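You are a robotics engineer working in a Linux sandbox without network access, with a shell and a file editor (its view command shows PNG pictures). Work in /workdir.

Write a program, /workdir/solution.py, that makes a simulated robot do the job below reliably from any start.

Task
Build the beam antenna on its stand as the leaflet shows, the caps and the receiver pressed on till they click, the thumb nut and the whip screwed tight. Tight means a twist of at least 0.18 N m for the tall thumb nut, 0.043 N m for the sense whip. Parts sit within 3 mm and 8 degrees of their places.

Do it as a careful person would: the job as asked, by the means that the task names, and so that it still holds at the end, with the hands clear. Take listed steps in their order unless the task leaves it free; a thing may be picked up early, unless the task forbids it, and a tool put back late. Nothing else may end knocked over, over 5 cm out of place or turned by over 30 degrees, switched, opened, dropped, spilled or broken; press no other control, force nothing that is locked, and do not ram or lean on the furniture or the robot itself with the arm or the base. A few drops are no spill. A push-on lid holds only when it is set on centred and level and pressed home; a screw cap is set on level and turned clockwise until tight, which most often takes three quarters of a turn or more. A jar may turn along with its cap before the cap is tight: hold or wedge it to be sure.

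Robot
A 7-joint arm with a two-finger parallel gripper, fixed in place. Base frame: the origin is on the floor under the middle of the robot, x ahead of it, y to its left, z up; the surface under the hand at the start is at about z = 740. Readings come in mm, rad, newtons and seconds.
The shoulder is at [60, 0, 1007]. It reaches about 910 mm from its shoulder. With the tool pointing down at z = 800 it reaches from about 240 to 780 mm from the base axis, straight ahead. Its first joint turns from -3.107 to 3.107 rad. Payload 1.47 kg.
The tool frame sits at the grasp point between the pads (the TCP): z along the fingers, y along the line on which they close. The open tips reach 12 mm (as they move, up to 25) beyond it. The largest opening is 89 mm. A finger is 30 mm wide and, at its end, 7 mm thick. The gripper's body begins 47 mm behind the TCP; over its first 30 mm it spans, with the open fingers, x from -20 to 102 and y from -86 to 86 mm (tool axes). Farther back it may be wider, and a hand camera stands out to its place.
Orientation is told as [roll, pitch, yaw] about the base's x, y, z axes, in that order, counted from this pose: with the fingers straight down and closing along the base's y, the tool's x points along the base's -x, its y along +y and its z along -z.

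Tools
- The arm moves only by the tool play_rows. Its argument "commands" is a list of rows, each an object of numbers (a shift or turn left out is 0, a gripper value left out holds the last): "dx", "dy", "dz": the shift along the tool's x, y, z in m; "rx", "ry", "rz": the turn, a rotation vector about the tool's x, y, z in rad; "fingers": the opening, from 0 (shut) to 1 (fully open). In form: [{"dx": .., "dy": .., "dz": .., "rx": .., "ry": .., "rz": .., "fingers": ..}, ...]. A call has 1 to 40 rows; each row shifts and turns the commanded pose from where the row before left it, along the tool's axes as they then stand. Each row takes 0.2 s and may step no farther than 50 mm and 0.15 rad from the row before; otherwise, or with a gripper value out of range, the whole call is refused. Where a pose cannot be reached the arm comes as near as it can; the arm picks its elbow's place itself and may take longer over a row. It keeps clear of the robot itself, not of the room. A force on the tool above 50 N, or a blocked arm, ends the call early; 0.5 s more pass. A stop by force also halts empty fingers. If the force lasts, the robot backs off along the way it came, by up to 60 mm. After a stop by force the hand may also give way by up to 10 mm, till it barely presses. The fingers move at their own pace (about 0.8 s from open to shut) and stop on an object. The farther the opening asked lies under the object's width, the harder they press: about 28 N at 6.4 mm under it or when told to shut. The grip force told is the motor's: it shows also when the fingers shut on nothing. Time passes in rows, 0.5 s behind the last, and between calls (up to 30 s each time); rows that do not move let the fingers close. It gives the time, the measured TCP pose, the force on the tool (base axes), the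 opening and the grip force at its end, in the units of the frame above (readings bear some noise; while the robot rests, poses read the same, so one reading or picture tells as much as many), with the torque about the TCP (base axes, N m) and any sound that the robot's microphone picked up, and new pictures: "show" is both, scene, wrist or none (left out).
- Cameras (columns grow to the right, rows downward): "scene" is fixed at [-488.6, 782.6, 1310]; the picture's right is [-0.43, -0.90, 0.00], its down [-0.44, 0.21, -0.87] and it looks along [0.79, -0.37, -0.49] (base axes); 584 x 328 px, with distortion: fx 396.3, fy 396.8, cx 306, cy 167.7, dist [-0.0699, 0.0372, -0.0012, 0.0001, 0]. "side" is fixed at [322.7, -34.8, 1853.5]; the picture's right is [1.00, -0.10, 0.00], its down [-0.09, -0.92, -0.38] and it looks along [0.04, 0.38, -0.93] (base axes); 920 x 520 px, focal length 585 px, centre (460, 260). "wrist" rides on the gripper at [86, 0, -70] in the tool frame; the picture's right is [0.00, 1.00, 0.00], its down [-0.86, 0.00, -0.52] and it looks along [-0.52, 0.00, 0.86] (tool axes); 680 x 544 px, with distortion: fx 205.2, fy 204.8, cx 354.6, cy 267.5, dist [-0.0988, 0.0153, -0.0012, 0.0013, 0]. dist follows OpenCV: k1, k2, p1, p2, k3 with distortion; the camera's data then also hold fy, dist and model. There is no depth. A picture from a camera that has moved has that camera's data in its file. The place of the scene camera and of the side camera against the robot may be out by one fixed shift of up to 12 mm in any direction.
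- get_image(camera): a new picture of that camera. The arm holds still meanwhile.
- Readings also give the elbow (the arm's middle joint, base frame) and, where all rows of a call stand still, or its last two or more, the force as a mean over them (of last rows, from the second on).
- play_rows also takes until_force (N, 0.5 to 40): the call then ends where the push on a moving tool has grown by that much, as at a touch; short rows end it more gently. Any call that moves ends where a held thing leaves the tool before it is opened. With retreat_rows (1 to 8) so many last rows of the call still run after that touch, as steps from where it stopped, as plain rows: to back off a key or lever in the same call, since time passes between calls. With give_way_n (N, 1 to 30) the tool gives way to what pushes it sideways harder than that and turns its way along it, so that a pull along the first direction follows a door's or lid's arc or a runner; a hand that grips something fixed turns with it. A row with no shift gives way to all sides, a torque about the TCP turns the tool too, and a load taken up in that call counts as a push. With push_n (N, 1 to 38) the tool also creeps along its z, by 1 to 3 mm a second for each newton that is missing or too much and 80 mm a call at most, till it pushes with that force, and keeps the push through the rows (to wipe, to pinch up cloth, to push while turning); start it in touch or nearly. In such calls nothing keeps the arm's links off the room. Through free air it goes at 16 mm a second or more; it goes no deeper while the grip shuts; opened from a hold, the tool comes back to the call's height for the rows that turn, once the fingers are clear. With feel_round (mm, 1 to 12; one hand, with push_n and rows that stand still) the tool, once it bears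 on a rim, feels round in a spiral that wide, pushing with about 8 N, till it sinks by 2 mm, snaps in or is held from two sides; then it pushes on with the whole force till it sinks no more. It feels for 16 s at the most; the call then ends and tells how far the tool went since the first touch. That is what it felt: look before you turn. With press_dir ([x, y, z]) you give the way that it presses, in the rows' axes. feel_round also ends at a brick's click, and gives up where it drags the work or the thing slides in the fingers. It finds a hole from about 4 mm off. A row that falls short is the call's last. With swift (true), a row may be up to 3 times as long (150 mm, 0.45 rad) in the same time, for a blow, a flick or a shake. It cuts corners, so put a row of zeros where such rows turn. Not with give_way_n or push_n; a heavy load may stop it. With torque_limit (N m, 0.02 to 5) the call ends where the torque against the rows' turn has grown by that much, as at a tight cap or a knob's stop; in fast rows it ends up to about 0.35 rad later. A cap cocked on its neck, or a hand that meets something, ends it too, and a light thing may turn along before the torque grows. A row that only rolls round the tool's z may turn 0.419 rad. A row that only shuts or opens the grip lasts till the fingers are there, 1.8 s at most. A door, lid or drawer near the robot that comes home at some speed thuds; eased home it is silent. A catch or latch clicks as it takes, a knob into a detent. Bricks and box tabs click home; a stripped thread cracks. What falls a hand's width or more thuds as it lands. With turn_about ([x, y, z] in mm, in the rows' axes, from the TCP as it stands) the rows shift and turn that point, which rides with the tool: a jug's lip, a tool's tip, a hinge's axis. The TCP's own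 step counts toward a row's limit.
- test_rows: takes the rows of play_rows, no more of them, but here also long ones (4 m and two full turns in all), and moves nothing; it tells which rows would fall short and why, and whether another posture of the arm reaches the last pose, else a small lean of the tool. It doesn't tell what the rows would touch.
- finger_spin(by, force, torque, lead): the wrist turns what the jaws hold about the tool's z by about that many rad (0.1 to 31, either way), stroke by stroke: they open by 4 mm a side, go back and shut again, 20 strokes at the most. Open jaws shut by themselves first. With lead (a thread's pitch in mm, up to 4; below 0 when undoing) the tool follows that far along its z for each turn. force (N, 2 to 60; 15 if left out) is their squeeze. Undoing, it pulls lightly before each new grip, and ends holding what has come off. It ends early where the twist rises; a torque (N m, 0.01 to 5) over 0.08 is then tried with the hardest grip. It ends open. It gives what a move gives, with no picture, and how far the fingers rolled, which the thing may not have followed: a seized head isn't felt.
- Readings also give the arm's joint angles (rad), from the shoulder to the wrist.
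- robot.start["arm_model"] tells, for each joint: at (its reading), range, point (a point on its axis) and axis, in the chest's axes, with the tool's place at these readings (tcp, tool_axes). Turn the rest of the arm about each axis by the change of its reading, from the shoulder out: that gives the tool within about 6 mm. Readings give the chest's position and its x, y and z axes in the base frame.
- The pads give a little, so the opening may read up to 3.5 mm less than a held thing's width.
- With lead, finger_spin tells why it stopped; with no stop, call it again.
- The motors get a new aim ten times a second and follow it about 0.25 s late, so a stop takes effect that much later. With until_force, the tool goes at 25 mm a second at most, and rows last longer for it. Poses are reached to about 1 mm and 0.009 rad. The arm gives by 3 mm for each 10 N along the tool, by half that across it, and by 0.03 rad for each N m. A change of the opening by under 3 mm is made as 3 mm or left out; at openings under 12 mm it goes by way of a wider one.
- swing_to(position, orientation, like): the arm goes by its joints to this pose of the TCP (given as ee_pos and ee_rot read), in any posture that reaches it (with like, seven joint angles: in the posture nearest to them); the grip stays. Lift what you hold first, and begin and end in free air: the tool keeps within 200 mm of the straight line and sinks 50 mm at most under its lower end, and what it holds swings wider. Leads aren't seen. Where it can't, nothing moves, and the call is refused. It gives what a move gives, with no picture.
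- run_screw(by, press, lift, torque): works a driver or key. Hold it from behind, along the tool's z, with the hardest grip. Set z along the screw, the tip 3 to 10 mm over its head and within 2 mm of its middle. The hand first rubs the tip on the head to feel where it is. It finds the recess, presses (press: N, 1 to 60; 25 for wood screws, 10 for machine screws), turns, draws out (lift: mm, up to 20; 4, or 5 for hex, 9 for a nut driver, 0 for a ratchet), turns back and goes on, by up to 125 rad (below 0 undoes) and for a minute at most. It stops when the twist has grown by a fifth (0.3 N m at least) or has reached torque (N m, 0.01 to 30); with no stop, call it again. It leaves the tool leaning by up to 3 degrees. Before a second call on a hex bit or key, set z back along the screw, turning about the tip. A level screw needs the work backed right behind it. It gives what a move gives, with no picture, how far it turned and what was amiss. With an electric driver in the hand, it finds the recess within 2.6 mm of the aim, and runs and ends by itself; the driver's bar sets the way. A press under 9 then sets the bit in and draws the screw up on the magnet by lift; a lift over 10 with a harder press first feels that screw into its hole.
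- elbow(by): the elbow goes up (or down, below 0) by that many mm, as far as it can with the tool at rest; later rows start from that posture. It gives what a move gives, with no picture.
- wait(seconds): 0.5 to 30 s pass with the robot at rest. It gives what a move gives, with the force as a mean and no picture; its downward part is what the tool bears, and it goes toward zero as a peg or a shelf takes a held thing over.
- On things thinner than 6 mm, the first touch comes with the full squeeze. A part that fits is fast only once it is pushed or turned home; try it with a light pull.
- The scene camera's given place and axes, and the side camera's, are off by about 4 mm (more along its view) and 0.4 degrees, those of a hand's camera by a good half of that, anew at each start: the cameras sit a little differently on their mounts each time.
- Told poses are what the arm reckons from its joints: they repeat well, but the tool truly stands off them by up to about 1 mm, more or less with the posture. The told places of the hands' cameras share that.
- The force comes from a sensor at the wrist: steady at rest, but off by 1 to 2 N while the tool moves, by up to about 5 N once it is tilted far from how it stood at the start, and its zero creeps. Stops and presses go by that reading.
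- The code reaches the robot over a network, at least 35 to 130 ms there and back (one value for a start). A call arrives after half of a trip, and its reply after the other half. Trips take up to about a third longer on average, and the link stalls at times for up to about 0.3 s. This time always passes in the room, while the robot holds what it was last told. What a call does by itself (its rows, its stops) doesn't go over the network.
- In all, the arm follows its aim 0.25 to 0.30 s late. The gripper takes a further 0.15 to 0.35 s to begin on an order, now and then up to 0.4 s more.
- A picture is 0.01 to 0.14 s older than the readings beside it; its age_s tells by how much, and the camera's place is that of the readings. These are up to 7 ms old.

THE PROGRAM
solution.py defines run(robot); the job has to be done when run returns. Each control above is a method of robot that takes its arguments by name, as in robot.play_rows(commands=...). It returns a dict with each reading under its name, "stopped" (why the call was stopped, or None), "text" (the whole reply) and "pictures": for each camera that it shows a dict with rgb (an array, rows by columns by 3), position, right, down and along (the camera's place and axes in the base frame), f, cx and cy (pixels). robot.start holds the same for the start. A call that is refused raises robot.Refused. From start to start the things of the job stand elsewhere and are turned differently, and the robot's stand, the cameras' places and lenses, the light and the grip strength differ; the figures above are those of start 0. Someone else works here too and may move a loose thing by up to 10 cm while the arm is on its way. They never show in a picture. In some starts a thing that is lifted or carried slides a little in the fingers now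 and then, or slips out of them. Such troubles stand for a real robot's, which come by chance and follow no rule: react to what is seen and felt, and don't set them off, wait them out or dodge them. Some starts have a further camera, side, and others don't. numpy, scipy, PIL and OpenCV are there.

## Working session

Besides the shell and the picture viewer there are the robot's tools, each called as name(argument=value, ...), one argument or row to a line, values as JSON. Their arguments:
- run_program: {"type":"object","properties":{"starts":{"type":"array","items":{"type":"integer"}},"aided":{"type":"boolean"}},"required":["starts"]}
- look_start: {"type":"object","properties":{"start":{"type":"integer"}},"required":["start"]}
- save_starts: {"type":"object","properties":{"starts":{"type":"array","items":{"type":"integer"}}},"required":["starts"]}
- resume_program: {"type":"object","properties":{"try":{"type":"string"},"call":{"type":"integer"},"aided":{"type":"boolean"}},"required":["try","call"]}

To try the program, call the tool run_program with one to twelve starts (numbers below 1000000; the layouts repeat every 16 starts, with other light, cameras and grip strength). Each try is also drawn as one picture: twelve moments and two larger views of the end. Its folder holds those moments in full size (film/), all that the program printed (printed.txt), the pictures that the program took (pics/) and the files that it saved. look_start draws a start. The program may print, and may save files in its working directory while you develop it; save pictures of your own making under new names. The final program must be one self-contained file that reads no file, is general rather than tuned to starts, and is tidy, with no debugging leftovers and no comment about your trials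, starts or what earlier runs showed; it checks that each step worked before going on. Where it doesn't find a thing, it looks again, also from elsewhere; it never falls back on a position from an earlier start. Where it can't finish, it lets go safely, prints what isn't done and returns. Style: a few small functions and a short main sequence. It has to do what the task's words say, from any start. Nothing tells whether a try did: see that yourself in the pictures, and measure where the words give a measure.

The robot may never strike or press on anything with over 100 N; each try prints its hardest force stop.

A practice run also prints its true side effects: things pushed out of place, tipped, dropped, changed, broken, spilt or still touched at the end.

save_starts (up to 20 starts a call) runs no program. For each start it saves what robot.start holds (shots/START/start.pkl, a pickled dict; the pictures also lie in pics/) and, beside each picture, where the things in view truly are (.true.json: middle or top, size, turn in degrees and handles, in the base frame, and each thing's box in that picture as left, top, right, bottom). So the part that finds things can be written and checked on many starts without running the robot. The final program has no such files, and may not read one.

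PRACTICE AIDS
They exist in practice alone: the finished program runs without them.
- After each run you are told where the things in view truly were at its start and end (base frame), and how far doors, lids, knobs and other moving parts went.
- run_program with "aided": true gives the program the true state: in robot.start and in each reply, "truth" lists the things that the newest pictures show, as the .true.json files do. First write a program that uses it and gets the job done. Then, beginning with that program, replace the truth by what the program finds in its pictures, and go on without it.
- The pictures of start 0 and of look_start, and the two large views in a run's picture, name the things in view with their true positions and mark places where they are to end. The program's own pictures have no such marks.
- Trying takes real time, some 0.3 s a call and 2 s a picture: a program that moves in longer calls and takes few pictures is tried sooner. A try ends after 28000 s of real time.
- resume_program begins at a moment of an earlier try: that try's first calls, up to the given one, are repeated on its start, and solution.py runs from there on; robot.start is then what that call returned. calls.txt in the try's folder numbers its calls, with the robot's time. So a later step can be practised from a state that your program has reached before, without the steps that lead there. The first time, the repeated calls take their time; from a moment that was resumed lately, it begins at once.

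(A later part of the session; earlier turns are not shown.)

```bash
cd /workdir; cat src/3_vision.py
```

```text
# ---------------------------------------------------------------- seeing

SEEN = 0.25                                 # the least match that counts as seeing a thing
VIVID = 2.5 * np.eye(3) - 0.5               # brings out hues, which shadows leave alone
LOOSE = (20, 20, 0.3, 0.003, 0.003, 1)      # how unsure the place and turn of a thing on the table are


class Camera:
    """What all pictures share: how far the camera sits off its told place, and the table's colour."""

    def __init__(self):
        self.offset, self.table = np.zeros(6), None

    def balance(self, views):
        """Takes the commonest colour in the middle of the arm's reach for the table's."""
        cells = grid((0, 0), 650, 10, TABLE).reshape(-1, 3)
        cells = cells[(abs(norm(cells[:, :2], axis=1) - 530) < 120) & (abs(bearing(cells.T) - 20) < 40)]
        pixels = [(view, view.project(cells)) for view in views]
        self.table = np.median(np.vstack([view.colours(uv[uv[:, 0] > 0, None])[:, 0] for view, uv in pixels
                                          if uv.max() > 0]), axis=0)
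        for view in views:
            view.balance()


class View:
    """A picture of the wrist camera."""

    def __init__(self, camera, reply):
        picture = reply['pictures']['wrist']
        self.camera, self.lens = camera, np.array(picture['dist'])
        axes = Rotation.from_matrix(np.c_[picture['right'], picture['down'], picture['along']]).as_matrix()
        self.told = pose(picture['position'], axes)
        self.focal, self.middle = np.array([picture['f'], picture['fy']]), np.array([picture['cx'], picture['cy']])
        self.opening = reply['opening']
        colours = [0.25 if self.opening > 60 else UNKNOWN] * 2 + [0.25] * 4 + [UNKNOWN] * 3     # the pads mirror near things
        solids = [Solid(b - 1.8 * Z, colour) for b, colour in zip(hand_boxes(self.opening), colours)]
        self.hand = Thing(Kind('hand', solids), tool_pose(reply))
        self.image = picture['rgb'].astype(np.float32)
        if camera.table is not None:
            self.balance()

    def balance(self):
        """Turns the colours into multiples of the table's, whatever the exposure."""
        self.image /= self.camera.table
        small = cv2.resize(self.image, None, fx=1 / 8, fy=1 / 8, interpolation=cv2.INTER_AREA)
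        gain = small.mean(2)
        plain = (np.ptp(small, axis=2) < 0.04 * gain) & (abs(gain - 1) < 0.3)
        self.image /= np.median(gain[plain]) if plain.mean() > 0.05 else 1

    @property
    def T(self):
        return self.told @ pose(self.camera.offset[:3], Rotation.from_rotvec(self.camera.offset[3:]).as_matrix())

    def project(self, points):
        """Pixel places of points; those out of sight come out at -1."""
        c = apply(inv(self.T), points)
        x, y = (c[:, :2] / np.maximum(c[:, 2:], 1e-3)).T
        r, (k1, k2, p1, p2, k3) = x * x + y * y, self.lens
        g = 1 + r * (k1 + r * (k2 + r * k3))
        uv = np.c_[x * g + 2 * p1 * x * y + p2 * (r + 2 * x * x), y * g + p1 * (r + 2 * y * y) + 2 * p2 * x * y]
        uv = uv * self.focal + self.middle
        seen = (r < 3.6) & (uv > 6).all(1) & (uv < np.array(self.image.shape[1::-1]) * [1, 0.78] - 6).all(1)
        return np.where(seen[:, None], uv, -1)

    def colours(self, uv):
        uv = uv.astype(np.float32)
        return cv2.remap(self.image, uv[..., 0], uv[..., 1], cv2.INTER_CUBIC)

    def trace(self, points, things):
        """The colour expected in the direction of each point, and how far behind the point it lies."""
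        eye = self.T[:3, 3]
        distance = norm(points - eye, axis=1)
        rays = (points - eye) / distance[:, None]
        depth, colour = cast([*things, self.hand], eye, rays)
        hits = apply(inv(self.hand.T), eye + depth[:, None] * rays)
        colour[(abs(hits) < (16, self.opening / 2 + 0.5, 30)).all(1)] *= min(self.opening / 48, 1)    # the fingers' shade
        return colour, depth - distance


def edge_points(thing, view):
    """Points every few pixels along the edges of a thing that face the view: places, directions and weights."""
    eye = apply(inv(thing.T), view.T[:3, 3])
    edges, faces = np.vstack([s.edges for s in thing.solids]), np.vstack([s.faces for s in thing.solids])
    facing = np.einsum('ijk,ik->ij', faces, eye - edges[:, 0]) > 0
    sharp = (faces[:, 0] * faces[:, 1]).sum(1) < 0.8
    edges = edges[(facing[:, 0] != facing[:, 1]) | (facing[:, 0] & sharp)]
    along, sight = edges[:, 1] - edges[:, 0], edges.mean(1) - eye
    length = norm(np.cross(along, sight), axis=1) / (sight ** 2).sum(1) * view.focal[0] / 2.5
    counts = np.clip(length.round(), 1, 80).astype(int)
    share, i = np.concatenate([(np.arange(n) + 0.5) / n for n in counts]), np.repeat(np.arange(len(edges)), counts)
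    return apply(thing.T, edges[i, 0] + share[:, None] * along[i]), along[i] @ thing.T[:3, :3].T, (length / counts)[i]


class Outline:
    """The edge points of a thing that a view should show, with the colours on their two sides."""

    def __init__(self, thing, view, others, focus=None):
        points, along, weight = edge_points(thing, view)
        sight = points - view.T[:3, 3]
        across = np.cross(sight, along)
        across *= (norm(sight, axis=1) / view.focal[0] / (norm(across, axis=1) + 1e-9))[:, None]
        keep = (view.project(points + 2 * across)[:, 0] > 0) & (view.project(points - 2 * across)[:, 0] > 0)
        keep &= (weight > 0.05) & (focus is None or norm(points - focus, axis=1) < 90)
        points, along, across, weight = points[keep], along[keep], across[keep], weight[keep]
        colours, behind = view.trace(np.vstack([points, points - across, points + across]), [thing, *others])
        shade = 1 - 0.35 * np.exp(-abs(behind) / 50) * (colours == 1).all(1)
        sides = (colours * shade[:, None]).reshape(3, -1, 3)[1:] @ VIVID
        keep = (behind[:len(points)] > -0.5) & (norm(sides[1] - sides[0], axis=1) > 0.15)
        self.view, self.points, self.sides, self.weight = view, points[keep], sides[:, keep], weight[keep]
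        self.outward = np.round(np.clip(np.diff(behind.reshape(3, -1)[1:, keep], axis=0)[0] / 6, -1, 1))
        self.uv = view.project(self.points)
        slopes = np.dstack([view.project(self.points + 0.01 * axis) - self.uv for axis in (X, Y, Z)]) / 0.01
        normal = np.einsum('ijk,ik->ij', slopes, along[keep])[:, ::-1] * [1, -1]
        self.normal = normal / (norm(normal, axis=1) * np.sign(np.einsum('ij,ijk,ik->i', normal, slopes, across[keep])))[:, None]
        self.slope = np.einsum('ij,ijk->ik', self.normal, slopes)

    def profiles(self, steps):
        return self.view.colours(self.uv[:, None] + np.asarray(steps)[:, None] * self.normal[:, None]) @ VIVID

    def misses(self, reach):
        """How many pixels off each point the real edge lies, and how much that finding is worth."""
        steps = np.arange(-reach - 1.5, reach + 1.6, 0.5)
        change = self.sides[1] - self.sides[0]
        level = np.einsum('ijk,ik->ij', self.profiles(steps), change / norm(change, axis=1)[:, None])
        rise, steps = level[:, 4:] - level[:, :-4], steps[2:-2]
        k = (rise * (1 - 0.4 * (steps / (reach + 0.5)) ** 2))[:, 1:-1].argmax(1) + 1
        a, b, c = (rise[np.arange(len(k)), k + j] for j in (-1, 0, 1))
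        miss = steps[k] + 0.25 * np.clip((a - c) / np.minimum(a - 2 * b + c, -1e-6), -2, 2)
        return miss, self.weight * np.clip(b / 0.3, 0, 1) * (b > 0.12 * norm(change, axis=1)) / (1 + (4 * miss / reach) ** 2)

    def agreement(self):
        """How well the colours beside each point match those expected, from about 0 to 1."""
        real = self.profiles((-1.3, 1.3)).swapaxes(0, 1)
        a, b = real[1] - real[0], self.sides[1] - self.sides[0]
        alike = np.exp(-((real.mean(0) - self.sides.mean(0)) ** 2).sum(1) / 0.5)
        return alike * 2 * (a * b).sum(1) / (a * a + b * b).sum(1)


def outlines(thing, views, others, focus=None):
    others = [other for other in others if other is not thing]
    found = [Outline(thing, view, others, focus) for view in views]
    return [outline for outline in found if len(outline.points) > 4]


def best_views(thing, views, others):
    """The few views that show the most of a thing."""
    shown = sorted(outlines(thing, views, others), key=lambda outline: -outline.weight.sum())
    return [outline.view for outline in shown[:3] if outline.weight.sum() > 0.5 * shown[0].weight.sum()]


def equations(outline, centre, reach):
    """Normal equations for a small motion of the thing about centre, and for one of the camera on its mount.

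    They allow for the thing being a little larger or smaller than its model, and for blur swelling its outline.
    """
    miss, weight = outline.misses(reach)
    eye, g = outline.view.T, outline.slope
    spread = outline.points - outline.points.mean(0)
    J = np.c_[g, np.cross(outline.points - centre, g),
              -g @ eye[:3, :3], -np.cross(outline.points - eye[:3, 3], g) @ eye[:3, :3],
              miss, 0.3 * (spread * g).sum(1) / spread.std(), 0.5 * outline.outward]
    H = J.T @ (J * weight[:, None]) / 0.5
    H = H[:13, :13] - H[:13, 13:] @ inv(H[13:, 13:] + np.eye(2)) @ H[13:, :13]
    return H[:12, :12], H[:12, 12]


def nudge(thing, step, centre):
    thing.T = pose(centre + step[:3], Rotation.from_rotvec(step[3:]).as_matrix()) @ pose(-centre) @ thing.T


def match(thing, views, others, focus=None):
    """How well the views show the thing where it is thought to be, from about 0 to 1."""
    shown = outlines(thing, views, others, focus)
    return sum(o.agreement() @ o.weight for o in shown) / (sum(o.weight.sum() for o in shown) + 2)


def fit(thing, views, others, doubt=LOOSE, axes=np.eye(3), reaches=(6, 3, 2, 2), focus=None):
    """Moves the thing till its edges lie on those in the views; doubt is told along the given axes."""
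    frame = np.kron(np.eye(2), axes)
    prior, moved = frame @ np.diag(np.array(doubt) ** -2.0) @ frame.T, np.zeros(6)
    for reach in reaches:
        centre = thing.middle() if focus is None else focus
        H, g = prior, -prior @ moved
        for outline in outlines(thing, views, others, focus):
            a, b = equations(outline, centre, reach)
            H, g = H + a[:6, :6], g + b[:6]
        step = np.linalg.solve(H, g)
        nudge(thing, step, centre)
        moved += step
    return match(thing, views, others, focus)


def search(thing, views, others):
    """Fits a thing on the table from several starts around its pose, as its shadow may catch a single fit."""
    best = fit(thing, views, others, reaches=(10, 6, 3, 2))
    for angle, spin in zip(range(0, 1620, 135), (0, 0.25, -0.25) * 4):
        if best < 0.65:
            trial = Thing(thing.kind, thing.T)
            nudge(trial, np.r_[5 * turn(Z, angle)[:3, 0], spin * min(25 / thing.radius, 1) * Z], thing.middle())
            rating = fit(trial, views, others, reaches=(10, 6, 3, 2))
            if rating > best:
                best, thing.T = rating, trial.T
    return best


def asymmetry(thing, view, others):
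    """By how many pixels a view favours a thing as it is thought to lie over its being half turned about its z."""
    sight = thing.middle() - view.T[:3, 3]
    facing = pose(thing.middle(), Rotation.align_vectors([sight], [Z])[0].as_matrix())
    points = apply(facing, grid((0, 0), thing.radius, norm(sight) / view.focal[0], 0).reshape(-1, 3))
    points = points[view.project(points)[:, 0] > 0]
    a, b = (view.trace(points, [Thing(thing.kind, thing.T @ turn(Z, angle)), *others])[0] @ VIVID for angle in (0, 180))
    differ = norm(a - b, axis=1) > 0.3
    if not differ.any():
        return 0
    real, a, b = view.colours(view.project(points[differ])[:, None])[:, 0] @ VIVID, a[differ], b[differ]
    return np.clip(((2 * real - a - b) * (a - b)).sum(1) / ((a - b) ** 2).sum(1), -1, 1).sum()


def calibrate(views, things=(), reaches=(3, 2, 2, 2)):
    """Finds how the camera sits on its mount: from the fingers, and from things that several views show."""
    camera, n = views[0].camera, 6 * len(things)
    prior = np.r_[np.tile(LOOSE, len(things)), 4, 4, 4, 0.004, 0.004, 0.004] ** -2.0
    moved = np.r_[np.zeros(n), camera.offset]
    for reach in reaches:
        H, g = np.diag(prior), -prior * moved
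        for view in views:
            a, b = equations(Outline(view.hand, view, []), view.hand.T[:3, 3], reach)
            H[n:, n:] += a[6:, 6:] / len(views)
            g[n:] += b[6:] / len(views)
        for k, thing in enumerate(things):
            i = np.r_[6 * k:6 * k + 6, n:n + 6]
            for outline in outlines(thing, [view for view in views if apart(view.T, thing.T) < 500], things):
                a, b = equations(outline, thing.T[:3, 3], reach)
                H[np.ix_(i, i)] += a
                g[i] += b
        step = np.linalg.solve(H, g)
        moved += step
        camera.offset = moved[n:].copy()
        for k, thing in enumerate(things):
            nudge(thing, step[6 * k:6 * k + 6], thing.T[:3, 3].copy())


def likeness(picture, colour):
    """How like a colour each pixel is, from 0 to 1."""
    grey, hue = picture.mean(2), colour - colour.mean()
    tint = picture - grey[..., None]
    if norm(hue) < 0.1:
        return np.clip(1.5 * (grey - 1) / (colour.mean() - 1) - 0.4, 0, 1) * np.exp(-(norm(tint, axis=2) / 0.2) ** 2)
    share = tint @ hue / norm(hue)
    return np.clip(1.5 * share / norm(hue), 0, 1) * np.exp(40 * (share / (norm(tint, axis=2) + 1e-6) - 1))


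def template(thing, radius):
    """A thing's main colour from above, and a kernel that rewards it where it should be and faults it just around."""
    height, colours = from_above([thing], grid((0, 0), radius + 15, 3, TABLE))
    low, shown = height < TABLE + 65, sorted(colours[height > TABLE], key=sum)
    main = shown[int(0.55 * len(shown))]
    body = np.uint8(low & (likeness(colours, main) > 0.5))
    gap = cv2.distanceTransform(1 - body, cv2.DIST_L2, 3)
    rim = low & (gap > np.where(height > TABLE, 0, 1.5)) & (gap < 4.5)
    return main, np.float32(body / body.sum() - rim / rim.sum())


class Map:
    """The views put together into one picture of the table from above, with the known things left out."""

    def __init__(self, views, centre, half, known):
        self.views, self.known, self.cells = views, list(known), grid(centre, half, 3, TABLE + 11)
        points, size, total, weights = self.cells.reshape(-1, 3), self.cells.shape[:2], 1e-3, 1e-3
        for view in views:
            uv, expected = view.project(points), np.ones(points.shape)
            seen = uv[:, 0] > 0
            expected[seen], behind = view.trace(points[seen], known)
            seen[seen] = behind > 0
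            colours, expected = view.colours(uv.reshape(*size, 2)), expected.reshape(*size, 3)
            colours[(expected != 1).any(2) & (norm(colours - expected, axis=2) < 0.25)] = 1
            inside = np.clip(cv2.distanceTransform(np.uint8(seen.reshape(size)), cv2.DIST_L2, 3) / 8, 0, 1) ** 4
            weight = (inside * (400 / norm(self.cells - view.T[:3, 3], axis=2)) ** 5)[..., None]
            total, weights = total + weight * colours, weights + weight
        self.picture = total / weights
        bare = (np.ptp(self.picture, axis=2) < 0.06) & (abs(self.picture.mean(2) - 1) < 0.2) & (weights[..., 0] > 0.01)
        self.on_table = cv2.blur(np.float32(bare), (61, 61)) > 0.2
        self.well_inside = self.cells[cv2.erode(np.uint8(bare), np.ones((31, 31))) > 0]

    def guesses(self, kind, rest, count):
        """The likeliest places for a kind in one way of lying, each with its poses that look alike from above."""
        corners = apply(rest, Thing(kind, rest).corners)
        low = corners[corners[:, 2] < 65, :2]
        centred, radius = shift(*-(low.min(0) + low.max(0)) / 2, TABLE) @ rest, norm(np.ptp(low, axis=0)) / 2
        angles = np.linspace(0, 180, int(radius / 2.5) + 1, endpoint=False)
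        colours, kernels = zip(*[template(Thing(kind, turn(Z, a) @ centred), radius) for a in angles])
        like = likeness(self.picture, colours[0]).astype(np.float32)
        scores = [cv2.filter2D(like, -1, kernel) for kernel in kernels]
        angle, score = angles[np.argmax(scores, axis=0)], np.max(scores, axis=0) * self.on_table
        for _ in range(count):
            v, u = np.unravel_index(score.argmax(), score.shape)
            if score[v, u] > 0.15:
                support = from_above(self.known, self.cells[None, None, v, u])[0].item() - TABLE
                place = shift(*self.cells[v, u, :2], support if support < 17 else 0)
                yield score[v, u], [place @ turn(Z, angle[v, u] + 360 * k / kind.turns) @ centred for k in range(kind.turns)]
            cv2.circle(score, (int(u), int(v)), int(np.clip(radius / 4, 6, 15)), 0, -1)

    def candidates(self, kind, count):
        """Things of a kind fitted at the likeliest places, each with a rating. Upright is the likelier way to rest."""
        for way, rest in enumerate(kind.rests):
            for score, poses in self.guesses(kind, rest, count):
                things = [Thing(kind, T) for T in poses]
                views = best_views(things[0], self.views, self.known)
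                matches = [fit(thing, views, self.known, reaches=(10, 6, 3, 2)) for thing in things]
                yield max(matches) * min(score / 0.5, 1) * (0.65 if kind is CAP and way else 1), things[np.argmax(matches)]

    def find(self, kinds):
        """One thing for each entry of the list, as far as the views bear them out."""
        rated = [entry for kind in dict.fromkeys(kinds) for entry in self.candidates(kind, kinds.count(kind) + 2)]
        wanted, found = list(kinds), []
        for rating, thing in sorted(rated, key=lambda entry: -entry[0]):
            if rating > SEEN and thing.kind in wanted and not any(other.overlaps(thing) for other in self.known + found):
                wanted.remove(thing.kind)
                found.append(thing)
        return found
```

```bash
cd /workdir; cat src/4_arm.py src/5_plan.py
```

```text
# ---------------------------------------------------------------- moving

CARRY = TABLE + 135                         # how high the hand and its load travel
DOWN = turn(X, 180)                         # fingers down, camera ahead


@lru_cache
def hand_points(opening):
    boxes = hand_boxes(opening)
    return np.vstack([cloud(boxes[:6], 5), cloud(boxes[6:], 12)])


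def lifted(T, points):
    """The pose raised so that the points it carries clear the carrying height."""
    return shift(z=max(0, CARRY - apply(T, points)[:, 2].min())) @ T


class Relief:
    """How high the things stand over each 2 mm cell of the table."""

    def __init__(self, things):
        self.cells = grid((350, 100), 800, 2, TABLE)
        self.heights = {0: np.float32(self.cells[..., 2])}
        for thing in things:
            corners = apply(thing.T, thing.corners)
            v, u = self.index(corners)
            window = np.s_[v.min():v.max() + 1, u.min():u.max() + 1]
            self.heights[0][window] = np.maximum(self.heights[0][window], from_above([thing], self.cells[window])[0])

    def index(self, points):
        u, v = np.clip(((points - self.cells[0, 0])[:, :2] / 2).round().astype(int), 0, len(self.cells) - 1).T
        return v, u

    def clearance(self, points, margin):
        """How high the lowest of the points is over all that lies within the margin around it."""
        if margin not in self.heights:
            self.heights[margin] = cv2.dilate(self.heights[0], np.ones((margin + 1, margin + 1), np.uint8))
        return (points[:, 2] - self.heights[margin][self.index(points)]).min()

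    def top(self, points, margin):
        """How high over the table anything stands within the margin around the points."""
        return -self.clearance(points * [1, 1, 0] + TABLE * Z, margin)


class Linkage:
    """The arm's joints: where they put the tool, and how they reach a pose."""
    UPPER, FORE, CRANK, TOOL = 297.67, 351.16, 76, 246.8      # link lengths
    UPPER_BEND, ELBOW_BEND = 0.1773, 0.3998                   # angles built into the links
    LEG = (1.1,) * 6 + (2.3,)                                 # how far each joint may turn in one swing

    def __init__(self, start):
        model, chest = start['arm_model'], pose(start['chest position'], np.transpose(start['chest axes']))
        self.at, (self.low, self.high) = np.array(model['at']), np.transpose(model['range'])
        self.pivots, self.axes = apply(chest, model['point']), model['axis'] @ chest[:3, :3].T
        self.tool = chest @ pose(model['tcp'], np.transpose(model['tool_axes']))

    def place(self, q):
        """The tool's pose and points along the forearm and wrist, for the given joint angles."""
        T, pivots = np.eye(4), []
        for pivot, axis, angle in zip(self.pivots, self.axes, np.degrees(q - self.at)):
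            pivots.append(apply(T, pivot))
            T = T @ pose(pivot) @ turn(axis, angle) @ pose(-pivot)
        return T @ self.tool, np.vstack([np.linspace(pivots[3], pivots[4], 6), pivots[6]])

    def solve(self, T, q7):
        """Joint angles, elbow up, for each roll of the tool; they hold where the returned misfit is zero."""
        R, crank = T[:3, :3], np.outer(np.cos(q7), T[:3, 0]) - np.outer(np.sin(q7), T[:3, 1])
        wrist, hinge = T[:3, 3] - self.TOOL * R[:, 2] - self.CRANK * crank - self.pivots[0], np.cross(crank, R[:, 2])
        cosine = ((wrist ** 2).sum(1) - self.UPPER ** 2 - self.FORE ** 2) / (2 * self.UPPER * self.FORE)
        q1, bend = np.arctan2(wrist[:, 1], wrist[:, 0]), np.arccos(np.clip(cosine, -1, 1))
        q2 = (np.arctan2(norm(wrist[:, :2], axis=1), wrist[:, 2]) - self.UPPER_BEND
              - np.arctan2(self.FORE * np.sin(bend), self.UPPER + self.FORE * np.cos(bend)))
        q4 = bend + self.ELBOW_BEND
        fore = np.c_[np.sin(q2 + q4) * np.cos(q1), np.sin(q2 + q4) * np.sin(q1), np.cos(q2 + q4)]
        side = np.c_[-np.sin(q1), np.cos(q1), 0 * q1]
        q5 = np.arctan2((np.cross(side, hinge) * fore).sum(1), (side * hinge).sum(1))
        q6 = np.arctan2((np.cross(fore, R[:, 2]) * hinge).sum(1), fore @ R[:, 2])
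        return np.c_[q1, q2, 0 * q1, q4, q5, q6, q7], (hinge * fore).sum(1)

    def postures(self, T, spare):
        """The joint angles that reach a pose; with spare, only those that keep well off the limits."""
        rolls, room = np.linspace(-3, 3, 61), 0.04 + 0.08 * spare
        misfit = self.solve(T, rolls)[1]
        i = np.nonzero(misfit[:-1] * misfit[1:] <= 0)[0]
        q = self.solve(T, rolls[i] + 0.1 * misfit[i] / (misfit[i] - misfit[i + 1] + 1e-12))[0]
        return q[((q > self.low + room) & (q < self.high - room)).all(1) & (q[:, 3] > self.ELBOW_BEND + 2 * room)]

    def clearance(self, q, relief, points):
        """How far the arm and the points that ride on its tool stay over the things."""
        T, forearm = self.place(q)
        return min(relief.clearance(apply(T, points), 20), relief.clearance(forearm, 50) - 55)

    def posture(self, T, relief, points, spare=True):
        """The strain and angles of the easiest posture from which the tool can come straight down to a pose."""
        options = [(0.06 * top[6] ** 2 + 0.1 * top[4] ** 2 + max(-top[5], 0) + 0.15 / (q[3] - self.ELBOW_BEND) ** 2, top)
                   for q in self.postures(T, spare) if relief.clearance(self.place(q)[1], 50) > 72 + 16 * spare
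                   for top in self.postures(lifted(T, points), spare)
                   if abs(top - q).max() < 1.1 - 0.3 * spare and self.clearance(top, relief, points) > 10 + 10 * spare]
        return min(options, key=lambda option: option[0], default=(np.inf, None))

    def route(self, start, end, relief, points):
        """Postures to pass through, with the shoulder raised on the way as far as it takes to clear all things."""
        for lifts in sorted(product((0, 0.25, 0.5), repeat=2), key=sum):
            stops, passed = [start, start - lifts[0] * np.eye(7)[1], end - lifts[1] * np.eye(7)[1], end], []
            for a, b in zip(stops, stops[1:]):
                passed += list(np.linspace(a, b, int(np.ceil((abs(b - a) / self.LEG).max() - 1e-3)) + 1)[1:])
            if all(self.clearance(q, relief, points) > 5 for a, b in zip(stops, stops[1:]) for q in np.linspace(a, b, 16)[1:]):
                return passed[:-1] + [end]
        raise Setback('there is no clear way for the arm')


class Arm:
    """The robot, with the pose it was last sent to (aim) and the pose it reads (T)."""

    def __init__(self, robot):
        self.robot, self.linkage, self.camera = robot, Linkage(robot.start), Camera()
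        self.reply, self.T = robot.start, tool_pose(robot.start)
        self.aim = self.T

    def call(self, control, **arguments):
        try:
            self.reply = getattr(self.robot, control)(**arguments)
        except self.robot.Refused as refusal:
            raise Refusal(str(refusal))
        self.T = tool_pose(self.reply)
        stop = self.reply['stopped']
        if stop and 'asked' not in stop:
            self.aim = self.T
            raise Setback(stop)

    def told(self, words):
        return words in self.reply['text']

    def follow(self, poses, **options):
        steps = [np.r_[(inv(A) @ B)[:3, 3] / 1000, twist(A, B)] for A, B in zip([self.aim, *poses], poses)]
        rows = [dict(zip(('dx', 'dy', 'dz', 'rx', 'ry', 'rz'), step.tolist())) for step in steps]
        self.call('play_rows', commands=rows, **options)

    def move(self, T, step=30, touch=None):
        """Goes straight to a pose, or till it feels the force of touch; tells whether it felt that."""
        way, spin = T[:3, 3] - self.aim[:3, 3], twist(self.aim, T)
        n = int(np.clip(np.ceil(max(norm(way) / step, norm(spin) / 0.1)), 1, 40))
        poses = [pose(way * i / n) @ self.aim @ pose(axes=Rotation.from_rotvec(spin * i / n).as_matrix()) for i in range(1, n + 1)]
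        self.follow(poses, **({'until_force': touch} if touch else {}))
        felt = bool(self.reply['stopped'])
        self.aim = pose(way * ((self.T - T)[:3, 3] @ way) / (way @ way)) @ T if felt else T
        return felt

    def lower(self, T, step, touch):
        """Goes down to a pose by touch, trying on once if it is stopped well short; tells how far short it stays."""
        if self.move(T, step, touch) and self.T[2, 3] - T[2, 3] > 5:
            self.move(T, 2, touch)
        return self.T[2, 3] - T[2, 3]

    def swing(self, T, posture):
        """Goes to a pose by the joints; where the robot finds no way by itself, it is led along by rows."""
        angles = Rotation.from_matrix(T[:3, :3] * [-1, 1, -1]).as_euler('xyz')
        try:
            self.call('swing_to', position=T[:3, 3].tolist(), orientation=angles.tolist(), like=posture.tolist())
        except Refusal:
            self.follow([self.linkage.place(q)[0] for q in np.linspace(self.reply['joint angles'], posture, 40)[1:]] + [T])
        self.aim = T

    def rise(self, points):
        if apart(lifted(self.aim, points), self.aim) > 1:
            self.move(lifted(self.aim, points))

    def travel(self, T, relief, points):
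        """Goes up to the carrying height, and along at that height till it is over a pose."""
        self.rise(points)
        end = self.linkage.posture(T, relief, points, spare=False)[1]
        if end is None:
            raise Setback('a place is out of reach')
        for q in self.linkage.route(np.array(self.reply['joint angles']), end, relief, points):
            self.swing(lifted(T, points) if q is end else self.linkage.place(q)[0], q)

    def open(self, width):
        self.call('play_rows', commands=[{'fingers': min(width / 89, 1)}])

    def holds(self, width):
        return -3.5 < self.reply['opening'] - width < 2.5 and self.reply['finger_force'] > 8

    def look(self):
        self.call('play_rows', commands=[{}], show='wrist')
        return View(self.camera, self.reply)

# ---------------------------------------------------------------- planning

SLACK = 14                                  # how much wider than a part the fingers open to take it


@dataclass
class Plan:
    grip: np.ndarray        # the tool's pose in the part's frame
    width: float
    target: np.ndarray      # where the part is to go


def grips(part, target, mounting):
    """Ways to hold a part that leave the hand upright enough at the target, each with its awkwardness."""
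    kind = part.kind
    holds = [(0, *hold) for hold in kind.holds] + [(1.5, *hold) for hold in kind.corner_holds if not mounting]
    for (weakness, point, axis, width), sign, pitch in product(holds, (1, -1), np.arange(-75, 76, 7.5)):
        across = sign * part.T[:3, :3] @ axis
        ahead = np.cross(Z, across)
        if abs(across[2]) < 0.15:
            level = pose(apply(part.T, point), np.c_[ahead / norm(ahead), across, np.cross(ahead / norm(ahead), across)])
            grip = inv(part.T) @ level @ turn(Y, pitch)
            tilt = np.degrees(np.arccos(np.clip(-target[2] @ grip[:, 2], -1, 1)))
            if tilt < 4 + (kind.lean if mounting else 62):
                yield weakness + (pitch / 45) ** 2 + (tilt / 45) ** 2, grip, width


def best_pads(part, grip, width, target, relief, mounting):
    """Slides the pads over the hold till the fingers touch nothing at either end; gives the cost and that grip."""
    best, points = (np.inf, None), np.vstack([hand_points(width + SLACK), hand_points(width + 3)])
    for side, depth in product((0, 4, -4, 8, -8, 11.5, -11.5), (8, 6.5, 5, 3)):
        slid, cost = grip @ shift(side, 0, depth - fingertip(width)), (side / 10) ** 2 + ((8 - depth) / 6) ** 2
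        if cost < min(best[0], 0.65 if mounting else np.inf):
            hand = apply(part.T @ slid, points)
            gap = relief.clearance(hand, 2)
            if gap > 1 and relief.clearance(apply(target @ slid, hand_points(width + 8)), 0) > 1:
                cost += 0.4 * max(2.9 - gap, 0) + 0.6 * (relief.clearance(hand, 6) < 1)
                if cost < best[0] and not part.touches(hand[hand[:, 2] < part.T[2, 3] + 40], 0.8):
                    best = cost, slid
    return best


def plan_move(arm, part, targets, relief, mounting=False):
    """The best way to take a part and bring it to one of the targets, which differ only in their heading."""
    def strain(T, width):
        return arm.linkage.posture(T @ shift(z=5 - fingertip(width)), relief, hand_points(width + SLACK))[0]

    def in_reach(T, width):
        return arm.linkage.posture(T, relief, hand_points(width + SLACK), spare=False)[1] is not None

    options = [(cost + 0.2 * norm(twist(arm.T, part.T @ grip)), grip, width)
               for cost, grip, width in grips(part, targets[0], mounting)]
    least, best = np.inf, None
    for cost, grip, width in sorted(options, key=lambda option: option[0]):
        if cost + 0.1 < least and (cost := cost + strain(part.T @ grip, width)) < least:
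            strains = [strain(target @ grip, width) for target in targets]
            for i in np.argsort(strains)[:3]:
                if cost + strains[i] < least:
                    extra, slid = best_pads(part, grip, width, targets[i], relief, mounting)
                    if cost + strains[i] + extra < least and all(in_reach(T @ slid, width) for T in (part.T, targets[i])):
                        least, best = cost + strains[i] + extra, Plan(slid, width, targets[i])
    return best


def headings(place, rest=np.eye(4), step=30):
    return [place @ turn(Z, a) @ rest for a in range(0, 360, step)]


def seatings(kind, seat):
    """The poses in which a part may sit on its seat."""
    return headings(seat, step=30 if kind.round else 180 if kind in ELEMENTS else 360)


def free_spots(part, table, taken):
    """Roomy places among the given points of the table, best first."""
    cells, (v, u) = taken.cells[..., :2], taken.index(table)
    inside = cv2.fillConvexPoly(np.zeros(cells.shape[:2], np.uint8), cv2.convexHull(np.int32(np.c_[u, v])), 1)
    room = 2 * cv2.distanceTransform(np.uint8(taken.heights[0] == TABLE), cv2.DIST_L2, 3)
    worth = 200 + np.minimum(room, 75) - ((norm(cells, axis=2) - 500) / 40) ** 2 - norm(cells - part.T[:2, 3], axis=2) / 40
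    worth *= cv2.erode(inside, np.ones((9, 9))) * (room > 32)
    for _ in range(16):
        v, u = np.unravel_index(worth.argmax(), worth.shape)
        if worth[v, u] > 0:
            yield pose(taken.cells[v, u])
        cv2.circle(worth, (int(u), int(v)), 25, 0, -1)


def plan_staging(arm, part, relief, table, taken, rest, suits):
    """Poses on one free spot, resting in the given way, that suit what comes next and that the part can be put in."""
    for spot in free_spots(part, table, taken):
        poses = [T for T in headings(spot, rest) if taken.top(part.body(T), 20) == 0]
        if poses and plan_move(arm, part, poses, relief):
            if part.kind.round and rest[2, 2] == 1:
                poses = poses if suits(poses[0]) else []
            else:
                poses = [T for T in poses if suits(T)]
            if poses and plan_move(arm, part, poses, relief):
                return poses
    return None


def covered(part, T, relief):
    """Whether something would hang over a part on the table."""
    return relief.top(part.body(T), 16) > 48


def plan_escape(part, load, others):
    """The shortest level shift that brings a held part out from under things, with the points of the load touching none."""
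    relief, load = Relief(others), load[load[:, 2] < TABLE + 130]
    for length, angle in product(range(20, 200, 20), range(0, 360, 30)):
        way = length * turn(Z, angle)[:3, 0]
        if not covered(part, pose(way) @ part.T, relief) and not any(
                other.touches(load + step, 1) for step in np.linspace(way, 0, length // 10, False) for other in others):
            return pose(way)
    raise Setback(f'the {part.kind.name} is shut in')


def plan_squeeze(arm, antenna, others):
    """A nearly level pose with one finger over the receiver and one under the boom, and the pose to come in from."""
    around, relief, hand = Relief(others), Relief([antenna, *others]), hand_points(72)
    for yaw, dip in product((10, 18, 25), (12, 16, 20)):
        T = antenna.T @ shift(SOCKET + 13, 0, 77) @ turn(Z, -yaw) @ turn(X, -90 - dip) @ turn(Z, 180) @ shift(z=-fingertip(56))
        before = T @ shift(z=-50)
        if (min(around.clearance(apply(T, hand), 6), relief.clearance(apply(before, hand), 6)) > 3
                and np.isfinite(arm.linkage.posture(before, relief, hand)[0])):
            return T, before
    raise Setback('there is no room to press the receiver on')
```

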